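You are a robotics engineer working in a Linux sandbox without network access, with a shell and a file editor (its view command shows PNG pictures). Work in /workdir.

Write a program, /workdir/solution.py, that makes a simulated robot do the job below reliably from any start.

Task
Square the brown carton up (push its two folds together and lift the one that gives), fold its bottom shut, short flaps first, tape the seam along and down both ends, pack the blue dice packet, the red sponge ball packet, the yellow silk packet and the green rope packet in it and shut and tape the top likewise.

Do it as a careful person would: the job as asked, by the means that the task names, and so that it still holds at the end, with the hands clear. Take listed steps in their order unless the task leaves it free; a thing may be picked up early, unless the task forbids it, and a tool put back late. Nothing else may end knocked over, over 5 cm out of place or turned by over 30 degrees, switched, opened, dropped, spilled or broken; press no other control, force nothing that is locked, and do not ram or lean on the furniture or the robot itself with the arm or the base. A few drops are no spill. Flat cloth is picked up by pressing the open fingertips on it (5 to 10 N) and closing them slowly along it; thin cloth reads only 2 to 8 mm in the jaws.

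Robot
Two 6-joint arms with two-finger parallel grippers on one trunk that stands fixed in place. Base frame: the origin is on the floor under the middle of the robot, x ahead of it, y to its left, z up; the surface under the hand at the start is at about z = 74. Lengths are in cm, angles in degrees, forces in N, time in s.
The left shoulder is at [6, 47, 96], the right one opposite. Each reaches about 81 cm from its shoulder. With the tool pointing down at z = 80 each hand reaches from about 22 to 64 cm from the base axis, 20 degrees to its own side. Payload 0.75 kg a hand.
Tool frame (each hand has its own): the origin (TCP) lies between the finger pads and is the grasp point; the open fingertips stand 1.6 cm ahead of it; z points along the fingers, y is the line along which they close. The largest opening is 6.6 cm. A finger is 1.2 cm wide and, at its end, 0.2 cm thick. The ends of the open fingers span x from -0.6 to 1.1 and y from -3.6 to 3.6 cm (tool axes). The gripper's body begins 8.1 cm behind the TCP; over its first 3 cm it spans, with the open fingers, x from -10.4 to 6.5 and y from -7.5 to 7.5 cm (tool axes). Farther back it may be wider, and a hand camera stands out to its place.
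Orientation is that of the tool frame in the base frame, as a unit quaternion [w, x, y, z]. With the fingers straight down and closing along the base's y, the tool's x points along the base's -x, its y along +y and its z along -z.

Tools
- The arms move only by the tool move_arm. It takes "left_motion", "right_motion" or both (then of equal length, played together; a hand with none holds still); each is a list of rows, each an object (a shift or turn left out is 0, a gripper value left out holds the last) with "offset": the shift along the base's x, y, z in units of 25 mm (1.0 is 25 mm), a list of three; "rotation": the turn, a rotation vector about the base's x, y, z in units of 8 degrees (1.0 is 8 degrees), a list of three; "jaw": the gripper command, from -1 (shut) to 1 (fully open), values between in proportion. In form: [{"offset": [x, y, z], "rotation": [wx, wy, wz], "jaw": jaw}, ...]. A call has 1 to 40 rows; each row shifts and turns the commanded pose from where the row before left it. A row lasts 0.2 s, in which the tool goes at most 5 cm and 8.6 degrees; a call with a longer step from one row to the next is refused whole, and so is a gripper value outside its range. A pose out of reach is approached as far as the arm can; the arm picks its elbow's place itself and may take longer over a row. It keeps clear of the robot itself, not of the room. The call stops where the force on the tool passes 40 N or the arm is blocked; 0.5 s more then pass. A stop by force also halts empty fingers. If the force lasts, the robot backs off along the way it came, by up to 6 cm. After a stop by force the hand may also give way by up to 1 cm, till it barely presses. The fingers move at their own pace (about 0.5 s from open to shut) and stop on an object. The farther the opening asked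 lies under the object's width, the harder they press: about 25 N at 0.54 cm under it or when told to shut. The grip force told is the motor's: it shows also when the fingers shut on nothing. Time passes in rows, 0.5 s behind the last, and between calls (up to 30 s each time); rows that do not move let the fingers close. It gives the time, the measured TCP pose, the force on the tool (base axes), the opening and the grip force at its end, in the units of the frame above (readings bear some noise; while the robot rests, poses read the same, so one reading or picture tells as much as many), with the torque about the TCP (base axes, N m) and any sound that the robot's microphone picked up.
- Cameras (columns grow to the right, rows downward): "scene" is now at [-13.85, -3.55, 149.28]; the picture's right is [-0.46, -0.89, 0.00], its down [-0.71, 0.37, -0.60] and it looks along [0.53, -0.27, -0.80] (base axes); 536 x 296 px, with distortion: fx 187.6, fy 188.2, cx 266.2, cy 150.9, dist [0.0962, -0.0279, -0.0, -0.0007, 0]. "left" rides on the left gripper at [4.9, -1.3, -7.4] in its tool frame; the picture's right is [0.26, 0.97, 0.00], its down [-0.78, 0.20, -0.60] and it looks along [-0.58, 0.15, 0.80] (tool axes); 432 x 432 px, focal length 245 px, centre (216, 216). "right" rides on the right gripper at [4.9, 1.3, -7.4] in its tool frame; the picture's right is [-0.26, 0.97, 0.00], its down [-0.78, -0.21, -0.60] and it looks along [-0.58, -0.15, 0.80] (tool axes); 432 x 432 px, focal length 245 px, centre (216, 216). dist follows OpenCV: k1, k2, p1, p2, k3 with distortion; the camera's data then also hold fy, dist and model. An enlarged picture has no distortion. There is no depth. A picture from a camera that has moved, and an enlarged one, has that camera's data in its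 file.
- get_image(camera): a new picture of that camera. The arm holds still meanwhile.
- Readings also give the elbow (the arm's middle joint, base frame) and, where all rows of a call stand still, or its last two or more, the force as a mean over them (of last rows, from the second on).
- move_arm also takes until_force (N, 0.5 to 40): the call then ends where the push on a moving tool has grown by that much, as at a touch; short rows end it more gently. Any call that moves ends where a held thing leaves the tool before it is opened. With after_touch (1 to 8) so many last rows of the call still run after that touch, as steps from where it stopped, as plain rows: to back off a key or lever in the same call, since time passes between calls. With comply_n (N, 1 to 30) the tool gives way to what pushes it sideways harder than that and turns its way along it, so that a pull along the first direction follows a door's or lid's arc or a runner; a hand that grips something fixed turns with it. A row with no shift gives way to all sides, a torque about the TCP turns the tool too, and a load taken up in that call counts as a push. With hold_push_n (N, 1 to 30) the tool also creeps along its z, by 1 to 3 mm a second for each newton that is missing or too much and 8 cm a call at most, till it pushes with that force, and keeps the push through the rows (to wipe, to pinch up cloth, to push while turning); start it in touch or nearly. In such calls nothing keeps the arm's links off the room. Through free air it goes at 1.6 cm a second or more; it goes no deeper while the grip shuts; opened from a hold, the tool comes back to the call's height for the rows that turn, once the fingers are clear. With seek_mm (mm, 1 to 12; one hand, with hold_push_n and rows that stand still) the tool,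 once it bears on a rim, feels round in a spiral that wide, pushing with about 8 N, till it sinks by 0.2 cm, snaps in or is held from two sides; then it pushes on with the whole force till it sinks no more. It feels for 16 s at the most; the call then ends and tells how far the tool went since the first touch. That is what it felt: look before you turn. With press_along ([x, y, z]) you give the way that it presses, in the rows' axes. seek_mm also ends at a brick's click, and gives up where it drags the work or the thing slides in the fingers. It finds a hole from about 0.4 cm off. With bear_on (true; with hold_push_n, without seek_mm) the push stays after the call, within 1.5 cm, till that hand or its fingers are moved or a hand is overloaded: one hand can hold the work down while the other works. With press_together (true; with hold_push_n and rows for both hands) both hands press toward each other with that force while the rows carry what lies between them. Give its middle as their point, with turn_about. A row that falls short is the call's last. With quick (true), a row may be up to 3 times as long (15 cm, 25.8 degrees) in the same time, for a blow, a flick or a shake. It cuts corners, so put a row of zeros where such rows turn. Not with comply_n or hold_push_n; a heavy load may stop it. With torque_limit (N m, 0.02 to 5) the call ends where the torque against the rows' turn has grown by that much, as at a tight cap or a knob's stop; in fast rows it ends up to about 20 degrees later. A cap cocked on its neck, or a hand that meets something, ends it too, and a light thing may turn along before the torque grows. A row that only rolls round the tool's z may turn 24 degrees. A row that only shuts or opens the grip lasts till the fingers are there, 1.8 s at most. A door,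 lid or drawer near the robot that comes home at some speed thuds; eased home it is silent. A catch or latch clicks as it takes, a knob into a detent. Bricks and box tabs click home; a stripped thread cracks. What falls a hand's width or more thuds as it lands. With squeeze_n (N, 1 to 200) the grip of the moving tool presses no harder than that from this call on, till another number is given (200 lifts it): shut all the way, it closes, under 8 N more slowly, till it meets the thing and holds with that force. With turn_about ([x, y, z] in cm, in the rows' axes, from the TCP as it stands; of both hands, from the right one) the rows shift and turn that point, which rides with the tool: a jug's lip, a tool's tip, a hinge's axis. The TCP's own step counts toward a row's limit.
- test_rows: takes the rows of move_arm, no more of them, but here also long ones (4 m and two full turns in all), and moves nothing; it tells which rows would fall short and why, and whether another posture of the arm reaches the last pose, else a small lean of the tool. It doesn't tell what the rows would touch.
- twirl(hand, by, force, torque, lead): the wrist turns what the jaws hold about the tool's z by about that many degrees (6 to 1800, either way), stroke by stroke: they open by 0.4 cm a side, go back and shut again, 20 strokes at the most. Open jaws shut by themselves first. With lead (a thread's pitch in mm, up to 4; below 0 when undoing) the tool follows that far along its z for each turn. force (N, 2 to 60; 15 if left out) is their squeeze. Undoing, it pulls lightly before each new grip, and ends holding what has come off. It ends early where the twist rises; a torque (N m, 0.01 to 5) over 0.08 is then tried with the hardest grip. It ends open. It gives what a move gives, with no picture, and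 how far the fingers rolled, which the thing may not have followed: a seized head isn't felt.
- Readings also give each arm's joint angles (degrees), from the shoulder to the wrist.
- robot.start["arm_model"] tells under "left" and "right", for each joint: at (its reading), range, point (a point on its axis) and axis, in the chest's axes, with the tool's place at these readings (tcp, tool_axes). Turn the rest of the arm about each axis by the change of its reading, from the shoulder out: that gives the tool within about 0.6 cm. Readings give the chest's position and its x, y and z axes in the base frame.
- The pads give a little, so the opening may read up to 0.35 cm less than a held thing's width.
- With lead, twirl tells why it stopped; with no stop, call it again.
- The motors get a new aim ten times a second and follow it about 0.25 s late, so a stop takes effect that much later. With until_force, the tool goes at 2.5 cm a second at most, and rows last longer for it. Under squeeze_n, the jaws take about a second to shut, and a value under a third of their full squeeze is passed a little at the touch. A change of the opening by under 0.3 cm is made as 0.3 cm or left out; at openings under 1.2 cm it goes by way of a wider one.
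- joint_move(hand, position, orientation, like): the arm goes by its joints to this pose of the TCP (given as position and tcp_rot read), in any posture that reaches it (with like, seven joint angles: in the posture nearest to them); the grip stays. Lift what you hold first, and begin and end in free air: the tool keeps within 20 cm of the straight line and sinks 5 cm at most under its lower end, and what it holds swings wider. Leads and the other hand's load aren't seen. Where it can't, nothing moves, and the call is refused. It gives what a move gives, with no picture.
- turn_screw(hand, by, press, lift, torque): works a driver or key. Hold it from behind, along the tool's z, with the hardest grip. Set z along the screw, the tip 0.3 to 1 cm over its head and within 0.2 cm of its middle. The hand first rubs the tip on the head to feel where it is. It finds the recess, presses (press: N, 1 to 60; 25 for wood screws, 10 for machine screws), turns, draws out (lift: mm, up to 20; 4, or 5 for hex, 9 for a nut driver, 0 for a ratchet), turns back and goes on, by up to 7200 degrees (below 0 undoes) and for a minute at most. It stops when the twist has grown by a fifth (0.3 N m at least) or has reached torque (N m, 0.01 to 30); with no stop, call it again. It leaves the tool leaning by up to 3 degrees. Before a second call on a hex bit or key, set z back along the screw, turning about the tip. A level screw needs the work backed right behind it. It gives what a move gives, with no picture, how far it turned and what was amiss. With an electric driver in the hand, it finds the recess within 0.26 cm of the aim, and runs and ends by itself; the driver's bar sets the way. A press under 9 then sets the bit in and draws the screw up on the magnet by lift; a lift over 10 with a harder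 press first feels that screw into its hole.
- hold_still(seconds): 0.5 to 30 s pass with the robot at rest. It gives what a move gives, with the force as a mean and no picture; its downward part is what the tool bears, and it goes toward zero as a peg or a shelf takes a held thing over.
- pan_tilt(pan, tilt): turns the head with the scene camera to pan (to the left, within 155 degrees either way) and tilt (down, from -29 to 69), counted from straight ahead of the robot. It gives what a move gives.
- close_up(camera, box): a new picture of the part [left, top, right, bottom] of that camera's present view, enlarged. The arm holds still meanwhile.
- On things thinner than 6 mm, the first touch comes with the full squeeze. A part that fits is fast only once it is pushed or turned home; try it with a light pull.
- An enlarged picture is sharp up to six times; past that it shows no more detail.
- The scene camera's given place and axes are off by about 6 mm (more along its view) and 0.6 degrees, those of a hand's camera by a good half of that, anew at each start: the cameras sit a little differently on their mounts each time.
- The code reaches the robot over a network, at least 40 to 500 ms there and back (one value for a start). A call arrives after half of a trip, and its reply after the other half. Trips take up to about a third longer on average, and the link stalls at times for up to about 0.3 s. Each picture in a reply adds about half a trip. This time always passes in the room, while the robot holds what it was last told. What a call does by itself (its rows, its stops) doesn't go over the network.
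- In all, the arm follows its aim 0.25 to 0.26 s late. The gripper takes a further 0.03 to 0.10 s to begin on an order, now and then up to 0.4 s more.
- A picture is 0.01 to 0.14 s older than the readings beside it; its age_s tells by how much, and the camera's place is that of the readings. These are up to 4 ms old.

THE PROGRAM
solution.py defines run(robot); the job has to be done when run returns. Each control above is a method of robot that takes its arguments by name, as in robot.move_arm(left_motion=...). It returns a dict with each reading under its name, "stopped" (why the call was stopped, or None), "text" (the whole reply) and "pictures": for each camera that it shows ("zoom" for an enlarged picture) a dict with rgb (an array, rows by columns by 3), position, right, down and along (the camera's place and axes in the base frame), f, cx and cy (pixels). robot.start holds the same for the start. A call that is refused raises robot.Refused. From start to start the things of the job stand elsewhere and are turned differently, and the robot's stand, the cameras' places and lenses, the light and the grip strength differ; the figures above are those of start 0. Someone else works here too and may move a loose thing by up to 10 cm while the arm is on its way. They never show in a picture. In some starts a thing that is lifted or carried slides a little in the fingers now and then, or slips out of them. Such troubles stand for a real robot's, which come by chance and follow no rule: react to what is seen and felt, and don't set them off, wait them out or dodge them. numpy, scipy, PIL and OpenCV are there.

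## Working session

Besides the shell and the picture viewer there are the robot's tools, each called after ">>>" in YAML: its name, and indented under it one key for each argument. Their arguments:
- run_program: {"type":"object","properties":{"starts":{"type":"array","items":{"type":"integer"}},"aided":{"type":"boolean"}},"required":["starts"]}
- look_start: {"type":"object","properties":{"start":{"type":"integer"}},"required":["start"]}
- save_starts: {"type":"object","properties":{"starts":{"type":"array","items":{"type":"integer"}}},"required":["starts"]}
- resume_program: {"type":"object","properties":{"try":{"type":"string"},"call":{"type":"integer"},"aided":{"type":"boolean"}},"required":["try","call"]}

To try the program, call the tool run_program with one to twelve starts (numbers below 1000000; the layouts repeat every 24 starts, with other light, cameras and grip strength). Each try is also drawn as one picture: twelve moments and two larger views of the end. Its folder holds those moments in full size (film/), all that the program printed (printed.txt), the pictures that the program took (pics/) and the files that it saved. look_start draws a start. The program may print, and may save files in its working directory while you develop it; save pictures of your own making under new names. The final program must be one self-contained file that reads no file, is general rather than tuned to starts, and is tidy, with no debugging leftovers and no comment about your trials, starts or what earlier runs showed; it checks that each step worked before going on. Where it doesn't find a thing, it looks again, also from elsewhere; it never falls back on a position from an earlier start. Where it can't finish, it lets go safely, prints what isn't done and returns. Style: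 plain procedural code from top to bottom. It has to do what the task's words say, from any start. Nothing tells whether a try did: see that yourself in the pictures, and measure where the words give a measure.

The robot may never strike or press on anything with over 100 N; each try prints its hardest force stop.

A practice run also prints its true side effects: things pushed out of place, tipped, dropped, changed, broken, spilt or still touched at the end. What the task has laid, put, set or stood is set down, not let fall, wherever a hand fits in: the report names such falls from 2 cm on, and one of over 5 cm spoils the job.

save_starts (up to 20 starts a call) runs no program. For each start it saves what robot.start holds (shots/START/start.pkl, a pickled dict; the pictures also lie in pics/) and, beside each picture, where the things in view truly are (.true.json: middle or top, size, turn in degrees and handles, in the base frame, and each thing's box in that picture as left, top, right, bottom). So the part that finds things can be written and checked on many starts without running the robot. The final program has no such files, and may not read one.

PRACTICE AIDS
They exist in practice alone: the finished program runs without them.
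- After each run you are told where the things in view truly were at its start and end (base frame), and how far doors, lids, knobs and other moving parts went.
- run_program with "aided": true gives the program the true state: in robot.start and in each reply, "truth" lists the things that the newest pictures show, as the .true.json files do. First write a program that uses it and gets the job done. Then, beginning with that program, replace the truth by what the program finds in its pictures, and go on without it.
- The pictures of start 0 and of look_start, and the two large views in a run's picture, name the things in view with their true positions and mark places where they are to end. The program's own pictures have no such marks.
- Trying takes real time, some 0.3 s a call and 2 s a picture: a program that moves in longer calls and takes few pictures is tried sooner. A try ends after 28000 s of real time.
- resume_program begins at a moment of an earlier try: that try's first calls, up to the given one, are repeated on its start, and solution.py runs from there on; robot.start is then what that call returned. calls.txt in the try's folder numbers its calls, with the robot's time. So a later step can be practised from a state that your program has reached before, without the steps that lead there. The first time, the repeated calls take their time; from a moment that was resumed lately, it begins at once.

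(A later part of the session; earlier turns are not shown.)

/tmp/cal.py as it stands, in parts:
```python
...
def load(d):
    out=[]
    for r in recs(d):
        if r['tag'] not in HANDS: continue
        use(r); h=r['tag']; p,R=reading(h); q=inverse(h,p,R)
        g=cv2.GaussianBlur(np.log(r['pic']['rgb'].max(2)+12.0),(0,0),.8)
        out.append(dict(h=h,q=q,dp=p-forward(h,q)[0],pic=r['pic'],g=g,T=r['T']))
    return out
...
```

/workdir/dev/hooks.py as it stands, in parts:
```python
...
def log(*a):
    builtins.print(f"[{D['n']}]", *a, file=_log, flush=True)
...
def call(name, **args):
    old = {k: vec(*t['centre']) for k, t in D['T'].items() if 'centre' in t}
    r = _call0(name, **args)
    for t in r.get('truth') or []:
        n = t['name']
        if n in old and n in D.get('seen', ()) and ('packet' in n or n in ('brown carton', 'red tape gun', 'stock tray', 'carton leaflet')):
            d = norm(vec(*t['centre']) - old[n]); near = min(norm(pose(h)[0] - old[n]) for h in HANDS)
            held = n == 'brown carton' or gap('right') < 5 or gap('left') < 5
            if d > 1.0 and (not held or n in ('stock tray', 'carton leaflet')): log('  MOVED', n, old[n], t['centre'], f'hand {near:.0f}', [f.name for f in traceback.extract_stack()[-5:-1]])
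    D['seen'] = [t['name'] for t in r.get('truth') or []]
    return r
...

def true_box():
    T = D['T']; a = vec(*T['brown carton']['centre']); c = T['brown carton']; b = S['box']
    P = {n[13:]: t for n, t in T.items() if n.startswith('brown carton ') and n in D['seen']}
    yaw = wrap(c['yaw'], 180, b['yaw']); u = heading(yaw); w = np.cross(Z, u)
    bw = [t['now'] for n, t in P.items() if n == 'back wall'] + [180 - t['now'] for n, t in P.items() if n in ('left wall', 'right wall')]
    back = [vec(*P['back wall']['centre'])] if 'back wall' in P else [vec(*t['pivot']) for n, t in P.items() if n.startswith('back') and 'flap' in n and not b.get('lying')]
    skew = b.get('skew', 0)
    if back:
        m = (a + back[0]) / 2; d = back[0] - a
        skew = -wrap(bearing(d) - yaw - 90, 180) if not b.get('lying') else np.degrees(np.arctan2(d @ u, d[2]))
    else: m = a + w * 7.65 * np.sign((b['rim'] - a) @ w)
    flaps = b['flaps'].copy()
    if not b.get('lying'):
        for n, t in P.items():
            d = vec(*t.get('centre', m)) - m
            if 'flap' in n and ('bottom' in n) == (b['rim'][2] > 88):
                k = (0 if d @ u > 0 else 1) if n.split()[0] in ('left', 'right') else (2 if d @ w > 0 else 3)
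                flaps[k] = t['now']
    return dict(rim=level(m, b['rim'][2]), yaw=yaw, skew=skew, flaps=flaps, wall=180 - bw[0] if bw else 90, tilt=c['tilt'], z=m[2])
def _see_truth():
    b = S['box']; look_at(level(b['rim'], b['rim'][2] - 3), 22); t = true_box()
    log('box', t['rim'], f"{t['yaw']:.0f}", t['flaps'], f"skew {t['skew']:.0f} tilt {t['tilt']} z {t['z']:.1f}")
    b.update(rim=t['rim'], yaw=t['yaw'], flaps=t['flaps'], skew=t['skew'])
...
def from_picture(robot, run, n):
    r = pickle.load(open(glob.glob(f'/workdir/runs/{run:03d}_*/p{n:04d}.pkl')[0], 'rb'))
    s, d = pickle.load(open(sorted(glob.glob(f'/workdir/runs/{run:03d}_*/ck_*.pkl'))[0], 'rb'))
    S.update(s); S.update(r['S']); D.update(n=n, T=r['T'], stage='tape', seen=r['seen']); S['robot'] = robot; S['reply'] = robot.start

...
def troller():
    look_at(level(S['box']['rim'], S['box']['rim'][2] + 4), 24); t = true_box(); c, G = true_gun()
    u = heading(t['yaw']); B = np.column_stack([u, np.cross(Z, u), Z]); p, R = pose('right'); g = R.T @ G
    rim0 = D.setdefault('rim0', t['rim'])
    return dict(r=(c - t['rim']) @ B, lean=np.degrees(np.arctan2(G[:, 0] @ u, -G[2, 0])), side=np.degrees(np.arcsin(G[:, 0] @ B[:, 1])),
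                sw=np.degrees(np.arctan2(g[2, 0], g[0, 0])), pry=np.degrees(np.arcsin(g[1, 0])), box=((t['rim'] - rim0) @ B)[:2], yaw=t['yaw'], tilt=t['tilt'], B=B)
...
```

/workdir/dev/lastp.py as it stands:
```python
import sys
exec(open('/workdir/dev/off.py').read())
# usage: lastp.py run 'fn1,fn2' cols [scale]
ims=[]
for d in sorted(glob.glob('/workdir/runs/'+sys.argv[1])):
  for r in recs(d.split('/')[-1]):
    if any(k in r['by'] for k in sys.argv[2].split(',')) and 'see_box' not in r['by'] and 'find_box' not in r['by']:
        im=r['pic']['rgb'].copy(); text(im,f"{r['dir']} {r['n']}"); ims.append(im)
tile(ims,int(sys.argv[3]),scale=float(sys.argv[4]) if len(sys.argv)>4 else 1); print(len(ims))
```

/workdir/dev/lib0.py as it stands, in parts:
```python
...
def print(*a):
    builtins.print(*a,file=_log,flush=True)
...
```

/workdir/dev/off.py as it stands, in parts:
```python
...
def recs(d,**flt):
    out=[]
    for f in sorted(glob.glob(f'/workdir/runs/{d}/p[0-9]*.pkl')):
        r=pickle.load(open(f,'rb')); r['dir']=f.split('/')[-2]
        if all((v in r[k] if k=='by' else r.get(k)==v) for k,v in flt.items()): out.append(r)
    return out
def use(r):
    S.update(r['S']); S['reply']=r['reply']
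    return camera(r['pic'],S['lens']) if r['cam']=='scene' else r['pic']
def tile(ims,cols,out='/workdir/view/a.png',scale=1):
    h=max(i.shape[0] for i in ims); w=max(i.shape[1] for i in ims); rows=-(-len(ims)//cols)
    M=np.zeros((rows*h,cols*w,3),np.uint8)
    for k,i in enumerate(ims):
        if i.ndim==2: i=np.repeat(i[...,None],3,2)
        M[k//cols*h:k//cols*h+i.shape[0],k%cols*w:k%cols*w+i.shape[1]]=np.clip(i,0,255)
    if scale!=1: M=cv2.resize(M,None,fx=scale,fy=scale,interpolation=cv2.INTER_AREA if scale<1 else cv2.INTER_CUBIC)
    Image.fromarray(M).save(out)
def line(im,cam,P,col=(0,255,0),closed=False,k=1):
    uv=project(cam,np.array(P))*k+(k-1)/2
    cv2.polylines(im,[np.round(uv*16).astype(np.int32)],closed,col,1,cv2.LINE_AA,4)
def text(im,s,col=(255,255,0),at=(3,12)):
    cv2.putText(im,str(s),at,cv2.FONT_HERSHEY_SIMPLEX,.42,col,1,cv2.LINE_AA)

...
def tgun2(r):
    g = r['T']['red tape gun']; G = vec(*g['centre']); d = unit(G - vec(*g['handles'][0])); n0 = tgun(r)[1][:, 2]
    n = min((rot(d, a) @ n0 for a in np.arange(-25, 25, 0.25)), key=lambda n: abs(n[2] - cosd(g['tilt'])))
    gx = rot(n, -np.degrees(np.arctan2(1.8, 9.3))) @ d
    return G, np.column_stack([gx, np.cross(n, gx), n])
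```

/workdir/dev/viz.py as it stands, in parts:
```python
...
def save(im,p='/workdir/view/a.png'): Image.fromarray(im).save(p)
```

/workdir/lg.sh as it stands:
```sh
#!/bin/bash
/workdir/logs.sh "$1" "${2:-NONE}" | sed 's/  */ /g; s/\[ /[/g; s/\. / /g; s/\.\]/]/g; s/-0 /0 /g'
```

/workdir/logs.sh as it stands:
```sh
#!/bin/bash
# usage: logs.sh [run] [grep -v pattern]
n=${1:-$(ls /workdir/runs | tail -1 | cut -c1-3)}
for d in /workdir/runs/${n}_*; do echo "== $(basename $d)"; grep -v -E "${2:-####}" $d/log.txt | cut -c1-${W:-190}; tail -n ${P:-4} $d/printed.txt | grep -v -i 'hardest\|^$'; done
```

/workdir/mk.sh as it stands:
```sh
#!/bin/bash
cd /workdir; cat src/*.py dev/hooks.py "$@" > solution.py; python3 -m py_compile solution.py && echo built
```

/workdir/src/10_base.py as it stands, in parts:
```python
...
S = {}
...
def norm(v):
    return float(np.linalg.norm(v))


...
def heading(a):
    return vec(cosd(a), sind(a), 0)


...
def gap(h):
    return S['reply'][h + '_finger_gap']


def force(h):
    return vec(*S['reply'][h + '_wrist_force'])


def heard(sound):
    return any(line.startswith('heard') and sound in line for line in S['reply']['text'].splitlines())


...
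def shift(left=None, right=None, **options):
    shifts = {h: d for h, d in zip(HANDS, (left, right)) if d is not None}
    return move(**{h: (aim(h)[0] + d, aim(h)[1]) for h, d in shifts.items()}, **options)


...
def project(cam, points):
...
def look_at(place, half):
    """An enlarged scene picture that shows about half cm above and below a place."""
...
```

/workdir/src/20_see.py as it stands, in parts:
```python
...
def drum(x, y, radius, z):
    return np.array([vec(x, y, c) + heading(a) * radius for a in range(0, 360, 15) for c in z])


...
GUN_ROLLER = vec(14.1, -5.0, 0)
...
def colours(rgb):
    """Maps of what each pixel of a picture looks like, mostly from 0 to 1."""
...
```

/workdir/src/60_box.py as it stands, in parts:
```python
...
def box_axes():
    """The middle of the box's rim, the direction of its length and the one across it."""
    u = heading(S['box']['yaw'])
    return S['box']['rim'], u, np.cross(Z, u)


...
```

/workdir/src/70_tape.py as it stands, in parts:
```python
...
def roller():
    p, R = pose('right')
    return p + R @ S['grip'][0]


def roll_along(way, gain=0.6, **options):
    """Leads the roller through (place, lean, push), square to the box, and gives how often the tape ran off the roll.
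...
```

View /workdir/view/a.png

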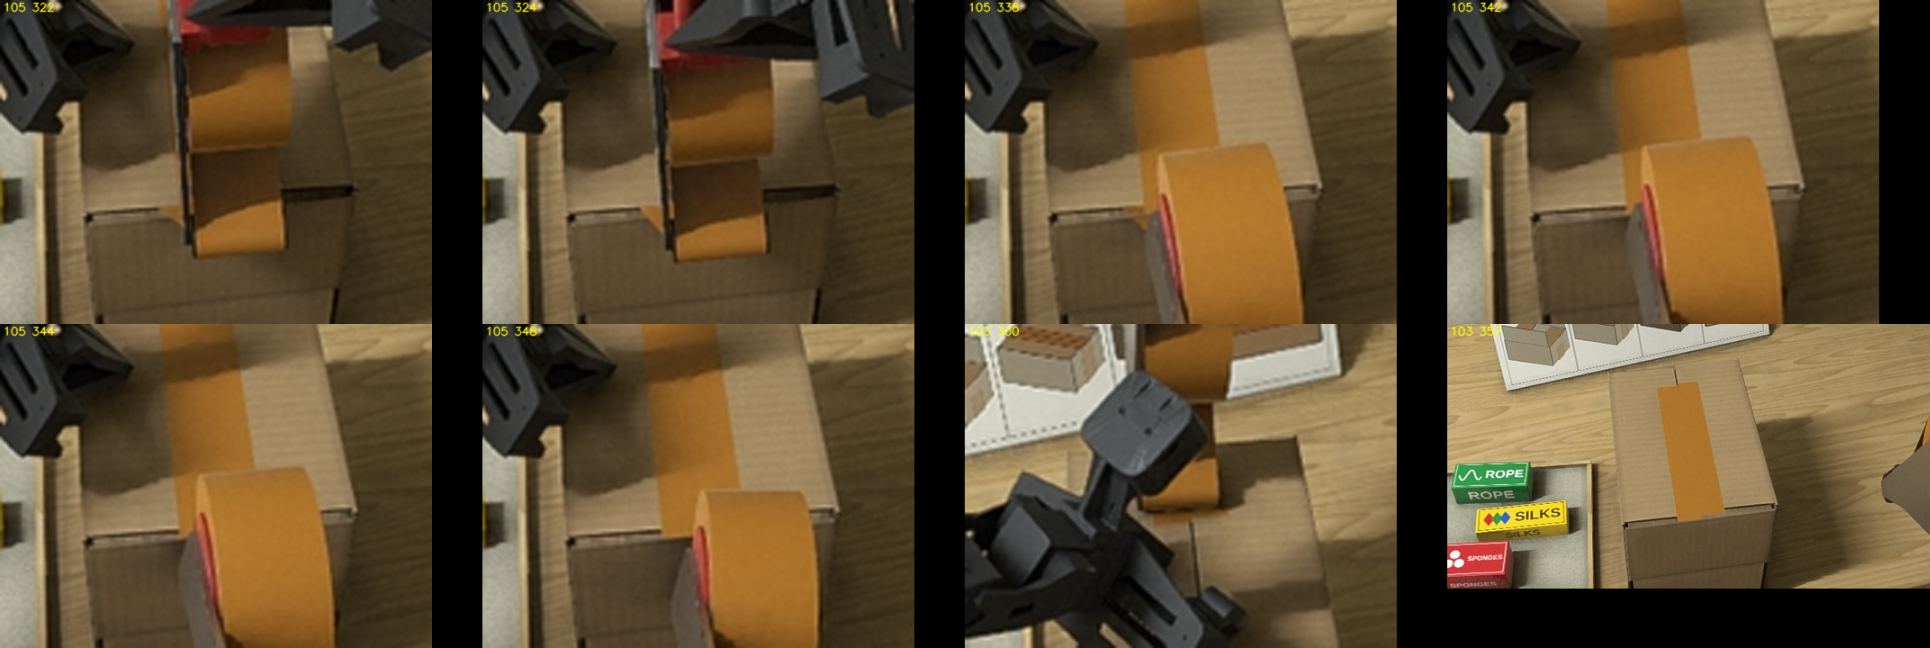

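```bash
cd /workdir && cat > /tmp/a.py <<'E'
exec(open('/workdir/dev/off.py').read())
D={}
src=open('/workdir/dev/hooks.py').read(); exec(src[src.index('def true_box'):src.index('def _see_truth')])
ims=[]
R={r['n']:r for r in recs('105_start0')}
for n in (310,320,322,328,338,346):
    r=R[n]; cam=use(r); D.update(T=r['T'],seen=r['seen']); t=true_box(); rim=t['rim']; u=heading(t['yaw']); w=np.cross(Z,u)
    k=4; im=cv2.resize(r['pic']['rgb'],None,fx=k,fy=k,interpolation=cv2.INTER_CUBIC)
    G,A=tgun2(r)
    for z in (-2.4,2.4):
        line(im,cam,G+drum(14.1,-5,1.25,(z,))@A.T,(0,255,0),True,k); line(im,cam,G+drum(3.5,.75,5.5,(z,))@A.T,(0,255,0),True,k)
        line(im,cam,[rim+u*11.4+w*z+Z*.25,rim-u*11.4+w*z+Z*.25,rim-u*11.4+w*z-Z*5],(0,255,255),False,k)
    line(im,cam,[rim-u*11.4+w*7.8+Z*.25,rim-u*11.4-w*7.8+Z*.25,rim+u*11.4-w*7.8+Z*.25],(0,255,255),False,k)
    c=(project(cam,G+A@GUN_ROLLER)*k).astype(int)
    im=im[max(0,c[1]-300):c[1]+120,max(0,c[0]-280):c[0]+280].copy(); text(im,n); ims.append(im)
tile(ims,3)
print(r['T']['red tape gun'])
E
python3 /tmp/a.py
```

```text
{'name': 'red tape gun', 'centre': [15.8, -13.2, 98.3], 'size': [30.7, 12.5, 5.8], 'yaw': -9.0, 'tilt': 92, 'foot_top_z': [85.4, 111.2], 'handles': [[6.9, -11.7, 101.2]]}
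```

View /workdir/view/a.png

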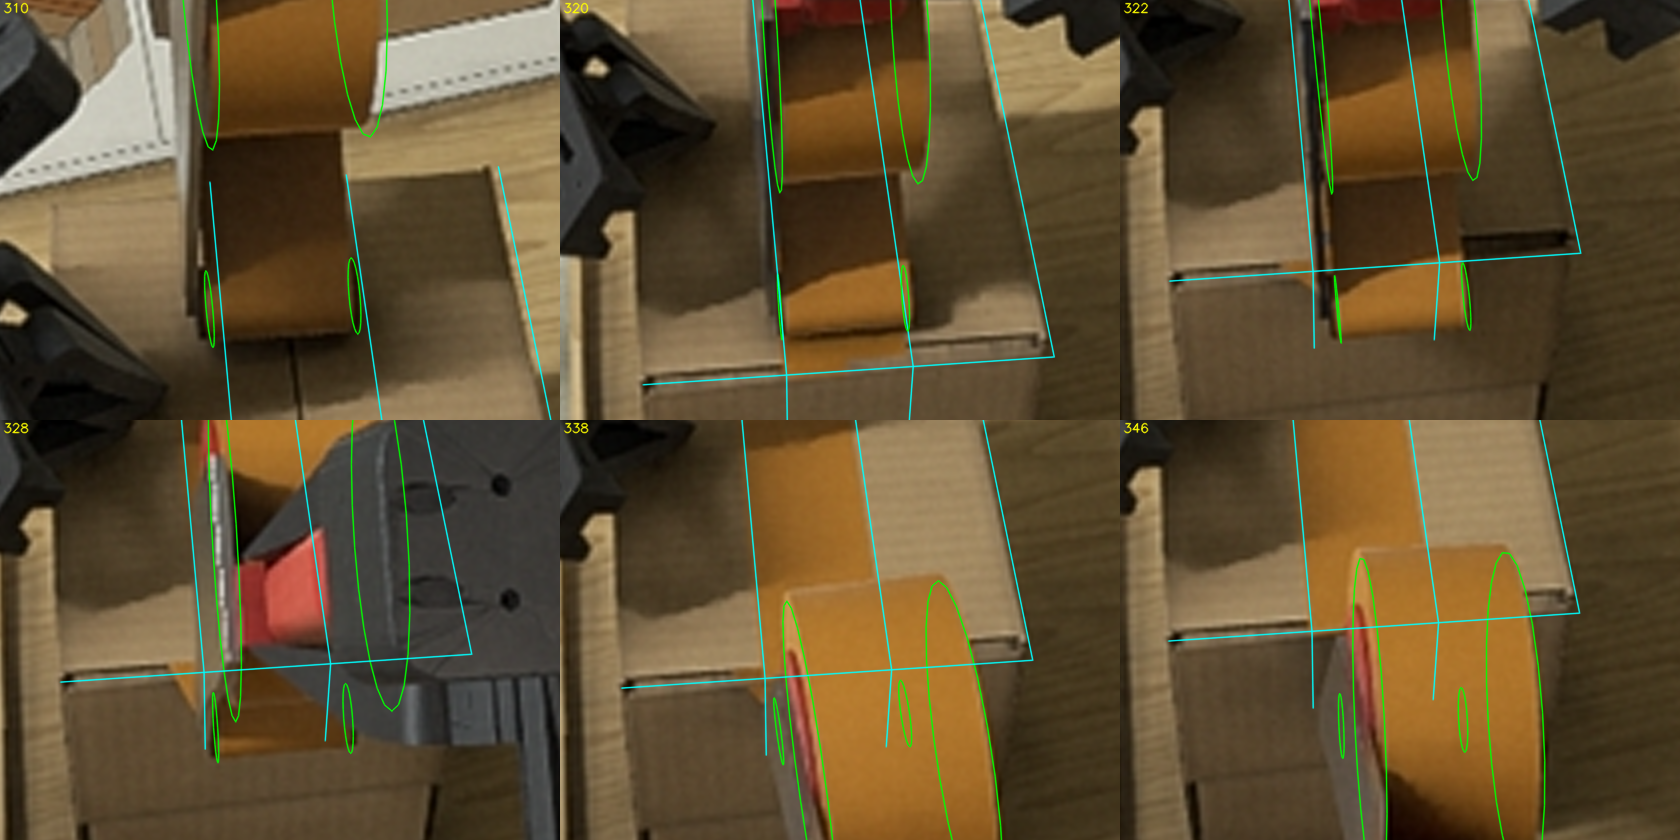

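```bash
cd /workdir && cat > dev/x1.py <<'E'
def run(robot):
    from_picture(robot,105,338); D['dbg']=0
    rim,u,w=box_axes(); B=np.column_stack([u,w,Z])
    at=lambda a,h,s=0: rim+u*a+Z*h+w*s
    def tail():
        cam=look_at(rim-u*11,10); o=colours(cam['rgb'])['orange']
    for z,side,L in ((-1,0.4,69),(-1,0.4,78),(-1,0.4,58),(-3,0.4,69),(-3,1.4,69)):
        roll_along([(at(-13.3,z,side),L,0)]*3)
        log('case',z,side,L); s=''
        for k in range(9):
            shift(right=u*0.7,step=0.35,still=2); snd=''.join(c[0].upper() for c in ('rip','snap') if heard(c)); t=troller()
            if gap('right')>2.19 or snd: s+=f" |{t['r']} l{t['lean']:.0f} p{t['pry']:.0f} g{gap('right')} {snd}"
            if gap('right')>2.33: break
        log(s,t['box'],D['T']['red tape gun']['yaw'],D['T']['red tape gun']['tilt'])
    shift(right=-u*6-w*8); tail()
E
./mk.sh dev/x1.py
```

```text
built
```

>>> resume_program:
  try: "105_start0"
  call: 338
  aided: true

```text
start 0: the program crashed; ended at 553 s after 0 calls; force stops 0; side effects: post carton back bottom is still touched; post gun is still touched; picture: runs/106_start0/film.png
truly, at the start (base frame, cm): brown carton middle [41.4, -26.1, 74.2], turned -71.0 degrees; blue dice packet middle [30.9, 4.9, 76.0], turned -96.0 degrees; brown carton inside top [37.2, -27.6, 81.8], turned -71.0 degrees; red sponge ball packet middle [38.2, 9.2, 76.5], turned -101.0 degrees; yellow silk packet middle [43.9, 3.2, 75.8], turned -97.0 degrees; green rope packet middle [50.7, 6.2, 76.3], turned -102.0 degrees; stock tray middle [40.7, 5.8, 74.6], turned -99.0 degrees; brown carton left bottom flap middle [32.3, -25.5, 74.8], turned to 0.0 degrees (shut 90.0, open 0.0); brown carton front bottom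 flap middle [33.0, -29.0, 74.2], turned to 0.0 degrees (shut 90.0, open 0.0); brown carton left wall middle [40.3, -22.8, 74.8], turned to 2.0 degrees (shut 90.0, open 0.0); brown carton back bottom flap middle [37.9, -43.2, 75.1], turned to 0.0 degrees (shut 90.0, open 0.0); brown carton back wall middle [46.3, -40.3, 75.1], turned to 178.0 degrees (shut 90.0, open 0.0); brown carton left top flap middle [48.3, -20.0, 74.8], turned to 0.0 degrees (shut 90.0, open 0.0); brown carton front top flap middle [49.8, -23.2, 74.2], turned to 0.0 degrees (shut 90.0, open 0.0); brown carton back top flap middle [54.7, -37.4, 75.1], turned to 0.0 degrees (shut 90.0, open 0.0); red tape gun middle [48.2, -57.3, 76.9], turned 7.0 degrees
truly, at the end (base frame, cm): brown carton middle [37.4, -23.4, 86.6], turned -10.0 degrees; blue dice packet middle [30.9, 4.9, 76.0], turned -96.0 degrees; brown carton inside top [38.6, -15.9, 91.1], turned -10.0 degrees; red sponge ball packet middle [38.2, 9.2, 76.5], turned -101.0 degrees; yellow silk packet middle [43.9, 3.2, 75.8], turned -97.0 degrees; green rope packet middle [50.7, 6.2, 76.3], turned -102.0 degrees; brown carton back bottom flap middle [38.7, -12.0, 91.7], turned to 90.4 degrees (shut 90.0, open 0.0); brown carton back wall middle [39.3, -8.2, 86.6], turned to 87.8 degrees (shut 90.0, open 0.0); red tape gun middle [14.0, -12.5, 100.8], turned -7.0 degrees; brown carton front bottom flap middle [38.0, -19.7, 91.7], turned to 90.3 degrees (shut 90.0, open 0.0); brown carton left bottom flap middle [31.1, -14.5, 91.2], turned to 91.1 degrees (shut 90.0, open 0.0); brown carton right wall middle [49.4, -17.7, 86.6], turned to 92.2 degrees (shut 90.0, open 0.0); brown carton left wall middle [27.3, -14.0, 86.6], turned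 to 92.2 degrees (shut 90.0, open 0.0); brown carton back top flap middle [39.3, -8.3, 77.8], turned to 1.5 degrees (shut 90.0, open 0.0); brown carton left top flap middle [27.3, -14.0, 78.1], turned to 0.0 degrees (shut 90.0, open 0.0); stock tray middle [40.7, 5.8, 74.6], turned -99.0 degrees
truly, parts that move: brown carton left bottom flap turns from 90 (shut) to 0 (open) degrees: 0 at the start, 0 to 91.1 on the way, 91.1 at the end; brown carton front bottom flap turns from 90 (shut) to 0 (open) degrees: 0 at the start, 0 to 90.4 on the way, 90.3 at the end; brown carton left wall turns from 90 (shut) to 0 (open) degrees: 2 at the start, 2 to 92.3 on the way, 92.2 at the end; brown carton back bottom flap turns from 90 (shut) to 0 (open) degrees: 0 at the start, 0 to 90.4 on the way, 90.4 at the end; brown carton back wall turns from 90 (shut) to 0 (open) degrees: 178 at the start, 87.8 to 178 on the way, 87.8 at the end; brown carton left top flap turns from 90 (shut) to 0 (open) degrees: 0 at the start, 0 to 0 on the way, 0 at the end; brown carton front top flap turns from 90 (shut) to 0 (open) degrees: 0 at the start, 0 to 2 on the way, 1.4 at the end; brown carton back top flap turns from 90 (shut) to 0 (open) degrees: 0 at the start, 0 to 1.5 on the way, 1.5 at the end
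Traceback (most recent call last):
  File "solution.py", line 1880, in run
    from_picture(robot,105,338); D['dbg']=0
    ~~~~~~~~~~~~^^^^^^^^^^^^^^^
  File "solution.py", line 1847, in from_picture
    s, d = pickle.load(open(sorted(glob.glob(f'/workdir/runs/{run:03d}_*/ck_*.pkl'))[0], 'rb'))
                            ~~~~~~~~~~~~~~~~~~~~~~~~~~~~~~~~~~~~~~~~~~~~~~~~~~~~~~~~^^^
IndexError: list index out of range
```

```bash
cd /workdir && W=500 ./lg.sh; python3 dev/lastp.py '106*' tail 2; head -3 runs/106*/calls.txt; grep -n -E '^ *(254|255|337|338)\b' runs/105*/calls.txt
```

```text
== 106_start0
 File "solution.py", line 1847, in from_picture
 s, d = pickle.load(open(sorted(glob.glob(f'/workdir/runs/{run:03d}_*/ck_*.pkl'))[0], 'rb'))
 ~~~~~~~~~~~~~~~~~~~~~~~~~~~~~~~~~~~~~~~~~~~~~~~~~~~~~~~~^^^
IndexError: list index out of range
1 1.2 s move_arm
2 4.3 s move_arm
3 5.5 s pan_tilt
254:254 469.4 s move_arm
255:255 474.2 s move_arm
337:337 552.3 s move_arm
338:338 552.5 s close_upTraceback (most recent call last):
  File "/workdir/dev/lastp.py", line 9, in <module>
    tile(ims,int(sys.argv[3]),scale=float(sys.argv[4]) if len(sys.argv)>4 else 1); print(len(ims))
    ~~~~^^^^^^^^^^^^^^^^^^^^^^^^^^^^^^^^^^^^^^^^^^^^^^^^^^^^^^^^^^^^^^^^^^^^^^^^^
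  File "<string>", line 17, in tile
ValueError: max() iterable argument is empty
```

```bash
cd /workdir && python3 - <<'E'
s=open('dev/hooks.py').read()
s=s.replace("""    s, d = pickle.load(open(sorted(glob.glob(f'/workdir/runs/{run:03d}_*/ck_*.pkl'))[0], 'rb'))
""","""    st = glob.glob(f'/workdir/runs/{run:03d}_*')[0].split('_')[-1]
    s, d = pickle.load(open([f for f in sorted(glob.glob(f'/workdir/runs/*_{st}/ck_*.pkl')) if int(f.split('/')[-2][:3]) <= run][-1], 'rb'))
""")
open('dev/hooks.py','w').write(s)
E
./mk.sh dev/x1.py
```

```text
built
```

>>> resume_program:
  try: "105_start0"
  call: 338
  aided: true

```text
start 0: the program ran to its end; ended at 592 s after 37 calls; force stops 0; side effects: post carton back bottom is still touched; post gun is still touched; picture: runs/107_start0/film.png
truly, at the start (base frame, cm): brown carton middle [41.4, -26.1, 74.2], turned -71.0 degrees; blue dice packet middle [30.9, 4.9, 76.0], turned -96.0 degrees; brown carton inside top [37.2, -27.6, 81.8], turned -71.0 degrees; red sponge ball packet middle [38.2, 9.2, 76.5], turned -101.0 degrees; yellow silk packet middle [43.9, 3.2, 75.8], turned -97.0 degrees; green rope packet middle [50.7, 6.2, 76.3], turned -102.0 degrees; stock tray middle [40.7, 5.8, 74.6], turned -99.0 degrees; brown carton left bottom flap middle [32.3, -25.5, 74.8], turned to 0.0 degrees (shut 90.0, open 0.0); brown carton front bottom flap middle [33.0, -29.0, 74.2], turned to 0.0 degrees (shut 90.0, open 0.0); brown carton left wall middle [40.3, -22.8, 74.8], turned to 2.0 degrees (shut 90.0, open 0.0); brown carton back bottom flap middle [37.9, -43.2, 75.1], turned to 0.0 degrees (shut 90.0, open 0.0); brown carton back wall middle [46.3, -40.3, 75.1], turned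 to 178.0 degrees (shut 90.0, open 0.0); brown carton left top flap middle [48.3, -20.0, 74.8], turned to 0.0 degrees (shut 90.0, open 0.0); brown carton front top flap middle [49.8, -23.2, 74.2], turned to 0.0 degrees (shut 90.0, open 0.0); brown carton back top flap middle [54.7, -37.4, 75.1], turned to 0.0 degrees (shut 90.0, open 0.0); red tape gun middle [48.2, -57.3, 76.9], turned 7.0 degrees
truly, at the end (base frame, cm): brown carton middle [37.4, -23.4, 86.6], turned -10.0 degrees; blue dice packet middle [30.9, 4.9, 76.0], turned -96.0 degrees; brown carton inside top [38.6, -15.9, 91.1], turned -10.0 degrees; red sponge ball packet middle [38.2, 9.2, 76.5], turned -101.0 degrees; yellow silk packet middle [43.9, 3.2, 75.8], turned -97.0 degrees; green rope packet middle [50.7, 6.2, 76.3], turned -102.0 degrees; brown carton back bottom flap middle [38.7, -12.0, 91.7], turned to 90.4 degrees (shut 90.0, open 0.0); brown carton back wall middle [39.3, -8.2, 86.6], turned to 87.8 degrees (shut 90.0, open 0.0); red tape gun middle [6.8, -17.4, 97.3], turned -15.0 degrees; brown carton front bottom flap middle [38.0, -19.7, 91.7], turned to 90.2 degrees (shut 90.0, open 0.0); brown carton left bottom flap middle [31.1, -14.4, 91.2], turned to 91.1 degrees (shut 90.0, open 0.0); brown carton left wall middle [27.3, -14.0, 86.6], turned to 92.2 degrees (shut 90.0, open 0.0); brown carton back top flap middle [39.3, -8.3, 77.8], turned to 1.5 degrees (shut 90.0, open 0.0); brown carton left top flap middle [27.3, -14.0, 78.1], turned to 0.0 degrees (shut 90.0, open 0.0); brown carton front top flap middle [37.4, -23.4, 77.8], turned to 1.3 degrees (shut 90.0, open 0.0); stock tray middle [40.7, 5.8, 74.6], turned -99.0 degrees
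truly, parts that move: brown carton left bottom flap turns from 90 (shut) to 0 (open) degrees: 0 at the start, 0 to 91.1 on the way, 91.1 at the end; brown carton front bottom flap turns from 90 (shut) to 0 (open) degrees: 0 at the start, 0 to 90.3 on the way, 90.2 at the end; brown carton left wall turns from 90 (shut) to 0 (open) degrees: 2 at the start, 2 to 92.2 on the way, 92.2 at the end; brown carton back bottom flap turns from 90 (shut) to 0 (open) degrees: 0 at the start, 0 to 90.4 on the way, 90.4 at the end; brown carton back wall turns from 90 (shut) to 0 (open) degrees: 178 at the start, 87.8 to 178 on the way, 87.8 at the end; brown carton left top flap turns from 90 (shut) to 0 (open) degrees: 0 at the start, 0 to 0 on the way, 0 at the end; brown carton front top flap turns from 90 (shut) to 0 (open) degrees: 0 at the start, 0 to 1.4 on the way, 1.3 at the end; brown carton back top flap turns from 90 (shut) to 0 (open) degrees: 0 at the start, 0 to 1.5 on the way, 1.5 at the end
```

```bash
cd /workdir && W=500 ./lg.sh; python3 dev/lastp.py '107*' tail 2
```

```text
== 107_start0
[341] case -1 0.4 69
[353] |[-12.7 0.3 -2.2] l66 p3 g2.21 |[-12.8 -0.3 -3.3] l62 p6 g2.28 |[-12.8 -0.6 -4.2] l59 p9 g2.35 [0 0] -13.0 93
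[356] case -1 0.4 78
[358] |[-14.9 -0.9 -4.1] l69 p9 g2.35 [0 0] -14.0 93
[361] case -1 0.4 58
[363] |[-15.6 -1.2 -3.5] l49 p9 g2.35 [0 0] -16.0 91
[366] case -3 0.4 69
[368] |[-15 -1.4 -5.9] l61 p9 g2.35 [0 0] -15.0 92
[371] case -3 1.4 69
[373] |[-15.2 -0.2 -5.9] l60 p9 g2.35 [0 0] -15.0 92
[374] >> heard: snap
1
```

```bash
cd /workdir && ls runs/107*/film runs/107*/; python3 - <<'E'
from PIL import Image
import glob
a=Image.open(glob.glob('/workdir/runs/107*/film.png')[0]); b=Image.open(glob.glob('/workdir/runs/106*/film.png')[0])
im=Image.new('RGB',(1280,800)); im.paste(b.crop((0,600,1280,1000)),(0,0)); im.paste(a.crop((0,600,1280,1000)),(0,400)); im.save('/workdir/view/a.png')
E
```

```text
runs/107_start0/:
calls.txt
film
film.png
log.txt
p0343.pkl
p0345.pkl
p0347.pkl
p0349.pkl
p0351.pkl
p0353.pkl
p0358.pkl
p0363.pkl
p0368.pkl
p0373.pkl
p0375.pkl
pics
printed.txt
solution.py

runs/107_start0/film:
00_552s.png
01_552s.png
02_552s.png
03_582s.png
04_582s.png
05_582s.png
06_582s.png
07_582s.png
08_582s.png
09_592s.png
10_592s.png
11_592s.png
```

View /workdir/view/a.png

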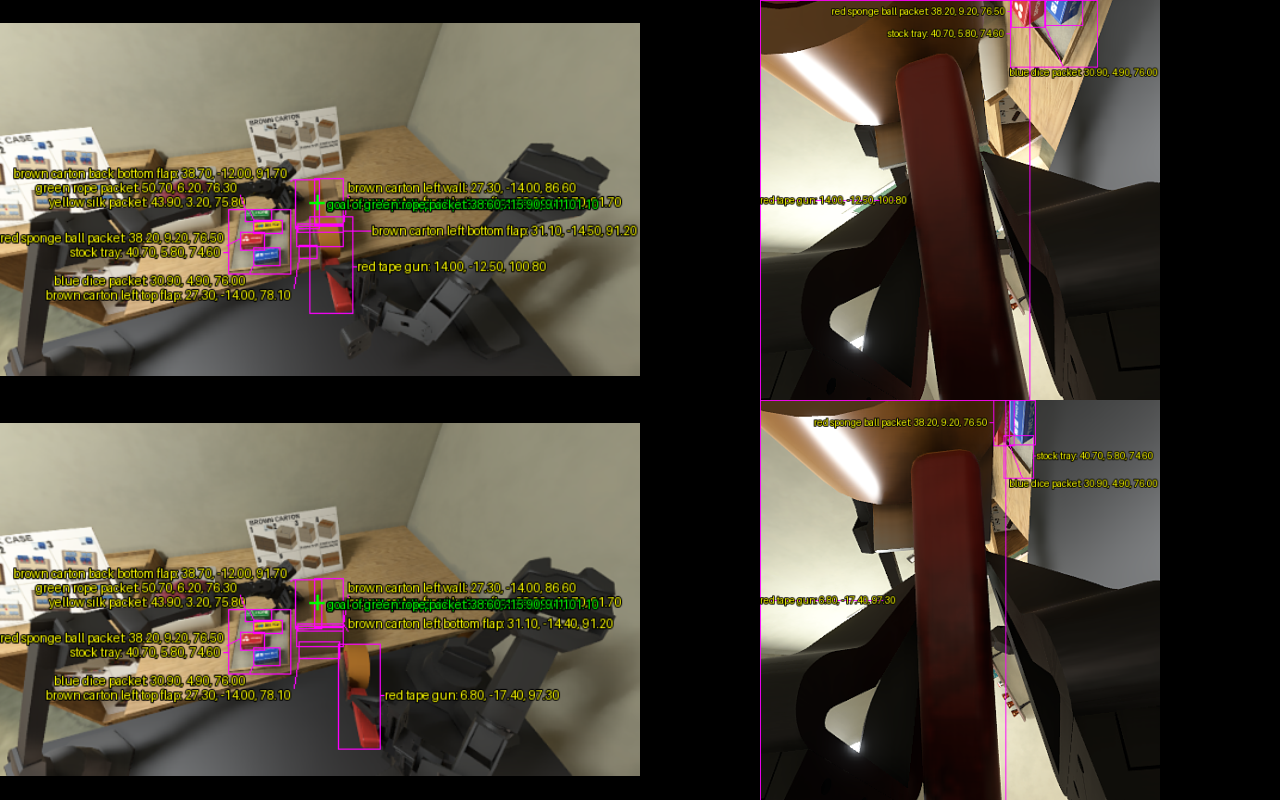

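```bash
cd /workdir && cat > dev/x1.py <<'E'
def run(robot):
    from_picture(robot,105,338); D['dbg']=0
    rim,u,w=box_axes(); B=np.column_stack([u,w,Z]); log(S['seat'])
    at=lambda a,h,s=0: rim+u*a+Z*h+w*s
    g0=gap('right'); s0=S['seat'].copy()
    roll_along([(at(-13.3,-0.6,0.6),69,0)]*2)
    last=0
    for k in range(14):
        pry=(gap('right')-g0)/0.022
        shift(right=u*0.6+Z*0.3*(pry-last),step=0.35,still=2); last=pry
        snd=''.join(c[0].upper() for c in ('rip','snap') if heard(c)); t=troller()
        log(f"e{(roller()-rim)@B} T{t['r']} l{t['lean']:.0f} sw{t['sw']:.0f} p{t['pry']:.0f} g{gap('right')} F{force('right')@B} {snd}",t['box'])
        if norm(t['box'])>0.5: break
    shift(right=-u*6-w*8); look_at(rim-u*11,10)
E
./mk.sh dev/x1.py
```

```text
built
```

>>> resume_program:
  try: "105_start0"
  call: 338
  aided: true

```text
start 0: the program ran to its end; ended at 584 s after 32 calls; force stops 0; side effects: post carton back bottom is still touched; post gun is still touched; picture: runs/108_start0/film.png
truly, at the start (base frame, cm): brown carton middle [41.4, -26.1, 74.2], turned -71.0 degrees; blue dice packet middle [30.9, 4.9, 76.0], turned -96.0 degrees; brown carton inside top [37.2, -27.6, 81.8], turned -71.0 degrees; red sponge ball packet middle [38.2, 9.2, 76.5], turned -101.0 degrees; yellow silk packet middle [43.9, 3.2, 75.8], turned -97.0 degrees; green rope packet middle [50.7, 6.2, 76.3], turned -102.0 degrees; stock tray middle [40.7, 5.8, 74.6], turned -99.0 degrees; brown carton left bottom flap middle [32.3, -25.5, 74.8], turned to 0.0 degrees (shut 90.0, open 0.0); brown carton front bottom flap middle [33.0, -29.0, 74.2], turned to 0.0 degrees (shut 90.0, open 0.0); brown carton left wall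 middle [40.3, -22.8, 74.8], turned to 2.0 degrees (shut 90.0, open 0.0); brown carton back bottom flap middle [37.9, -43.2, 75.1], turned to 0.0 degrees (shut 90.0, open 0.0); brown carton back wall middle [46.3, -40.3, 75.1], turned to 178.0 degrees (shut 90.0, open 0.0); brown carton left top flap middle [48.3, -20.0, 74.8], turned to 0.0 degrees (shut 90.0, open 0.0); brown carton front top flap middle [49.8, -23.2, 74.2], turned to 0.0 degrees (shut 90.0, open 0.0); brown carton back top flap middle [54.7, -37.4, 75.1], turned to 0.0 degrees (shut 90.0, open 0.0); red tape gun middle [48.2, -57.3, 76.9], turned 7.0 degrees
truly, at the end (base frame, cm): brown carton middle [37.7, -23.5, 86.6], turned -9.0 degrees; blue dice packet middle [30.9, 4.9, 76.0], turned -96.0 degrees; brown carton inside top [38.9, -15.9, 91.1], turned -9.0 degrees; red sponge ball packet middle [38.2, 9.2, 76.5], turned -101.0 degrees; yellow silk packet middle [43.9, 3.2, 75.8], turned -97.0 degrees; green rope packet middle [50.7, 6.2, 76.3], turned -102.0 degrees; brown carton back bottom flap middle [38.9, -12.0, 91.7], turned to 90.4 degrees (shut 90.0, open 0.0); brown carton back wall middle [39.5, -8.3, 86.6], turned to 87.8 degrees (shut 90.0, open 0.0); red tape gun middle [14.4, -20.1, 102.3], turned -12.0 degrees; brown carton front bottom flap middle [38.3, -19.7, 91.7], turned to 90.3 degrees (shut 90.0, open 0.0); brown carton left bottom flap middle [31.3, -14.6, 91.2], turned to 91.1 degrees (shut 90.0, open 0.0); brown carton left wall middle [27.5, -14.1, 86.6], turned to 92.2 degrees (shut 90.0, open 0.0); brown carton back top flap middle [39.5, -8.4, 77.8], turned to 1.5 degrees (shut 90.0, open 0.0); brown carton left top flap middle [27.5, -14.1, 78.1], turned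 to 0.0 degrees (shut 90.0, open 0.0); brown carton front top flap middle [37.7, -23.4, 77.8], turned to 1.3 degrees (shut 90.0, open 0.0); stock tray middle [40.7, 5.8, 74.6], turned -99.0 degrees
truly, parts that move: brown carton left bottom flap turns from 90 (shut) to 0 (open) degrees: 0 at the start, 0 to 91.1 on the way, 91.1 at the end; brown carton front bottom flap turns from 90 (shut) to 0 (open) degrees: 0 at the start, 0 to 90.3 on the way, 90.3 at the end; brown carton left wall turns from 90 (shut) to 0 (open) degrees: 2 at the start, 2 to 92.2 on the way, 92.2 at the end; brown carton back bottom flap turns from 90 (shut) to 0 (open) degrees: 0 at the start, 0 to 90.4 on the way, 90.4 at the end; brown carton back wall turns from 90 (shut) to 0 (open) degrees: 178 at the start, 87.8 to 178 on the way, 87.8 at the end; brown carton left top flap turns from 90 (shut) to 0 (open) degrees: 0 at the start, 0 to 0 on the way, 0 at the end; brown carton front top flap turns from 90 (shut) to 0 (open) degrees: 0 at the start, 0 to 1.4 on the way, 1.3 at the end; brown carton back top flap turns from 90 (shut) to 0 (open) degrees: 0 at the start, 0 to 1.5 on the way, 1.5 at the end
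```

```bash
cd /workdir && W=500 ./lg.sh
```

```text
== 108_start0
[338] [46.4 -1.3 -0.5 -0.2]
[342] e[-12.9 0.7 -0.9] T[-13.6 0.3 -1 ] l68 sw46 p1 g2.17 F[-2.3 1.2 -5.3] [0 0]
[344] e[-12.5 0.8 -1 ] T[-13.2 0.4 -1.2] l68 sw46 p1 g2.17 F[-7.8 6.8 -7.6] [0 0]
[346] e[-11.9 0.8 -1.1] T[-12.8 0.6 -1.3] l68 sw46 p1 g2.17 F[-9.3 7.5 -8.1] [0 0]
[348] e[-11.8 1.1 -1.1] T[-12.7 0.8 -1.4] l67 sw46 p1 g2.17 F[-10 7.1 -8 ] [0 0]
[350] e[-11.5 1.1 -1.2] T[-12.8 0.6 -2.1] l65 sw45 p3 g2.21 F[-11.6 7.4 -7.8] [0 0]
[352] e[-11.1 1.3 -1 ] T[-12.9 0.6 -2.5] l62 sw44 p5 g2.26 F[-10.5 7.6 -8.5] [0 0]
[354] e[-10.5 1.3 -0.4] T[-12.7 0.5 -2.6] l59 sw44 p8 g2.34 F[-10.4 7.5 -7.6] [0 0]
[356] e[-10.3 1.4 0.3] T[-12.7 0.2 -2.2] l58 sw42 p9 g2.38 F[-8.8 5 -10.7] R [0 0]
[358] e[-10 1.6 0.6] T[-12.8 0.2 -2.1] l56 sw41 p10 g2.42 F[-11 6.6 -8.4] [0 0]
[360] e[-9.7 1.7 0.9] T[-12.8 0.2 -2.1] l54 sw41 p11 g2.48 F[-12.5 5.3 -9.1] [0 0]
[362] e[-9.2 1.8 1.6] T[-12.9 -0.1 -1.9] l52 sw39 p13 g2.58 F[-10.1 2.4 -11.2] [0 -0]
[364] e[-8.5 1.8 2.9] T[-13 -0.5 -1.3] l49 sw37 p15 g2.71 F[-8.7 1.8 -12.9] R [0 -0]
[366] e[-5.8 0.9 5.9] T[-8 -0.7 3.7] l61 sw41 p7 g2.31 F[-0.4 4.2 -7.7] R [0.3 -0.1]
[367] >> heard: snap
[368] e[-4.9 1.1 2.1] T[-5.9 -0.8 1.3] l68 sw41 p2 g2.17 F[-2 -0.4 3.4] S [0.3 -0.1]
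```

```bash
cd /workdir && cat > /tmp/a.py <<'E'
exec(open('/workdir/dev/off.py').read())
ims=[]
for d,n in (('102_start4',341),('102_start4',419),('102_start21',462),('102_start0',257)):
    R={r['n']:r for r in recs(d)}; r=R[n]; cam=use(r)
    g=r['T']['red tape gun']
    G,A=tgun2(r)
    x,y=np.meshgrid(np.arange(-8,18,.05),np.arange(9,-9,-.05))
    uv=project(cam,G+np.stack([x,y,0*x-2.8],-1)@A.T).astype(np.float32)
    im=cv2.remap(r['pic']['rgb'],uv[...,0],uv[...,1],cv2.INTER_CUBIC)
    P=lambda a,b:(int((a+8)*20),int((9-b)*20))
    cv2.circle(im,P(14.1,-5),25,(0,255,0),1); cv2.circle(im,P(3.5,.75),110,(0,255,0),1)
    for b in (-6,-5,-4): cv2.line(im,P(-8,b),P(18,b),(0,255,255),1)
    text(im,f"{d} {n} {'red tape gun' in r['seen']}"); ims.append(im)
tile(ims,2)
E
python3 /tmp/a.py
```

```text
(no output)
```

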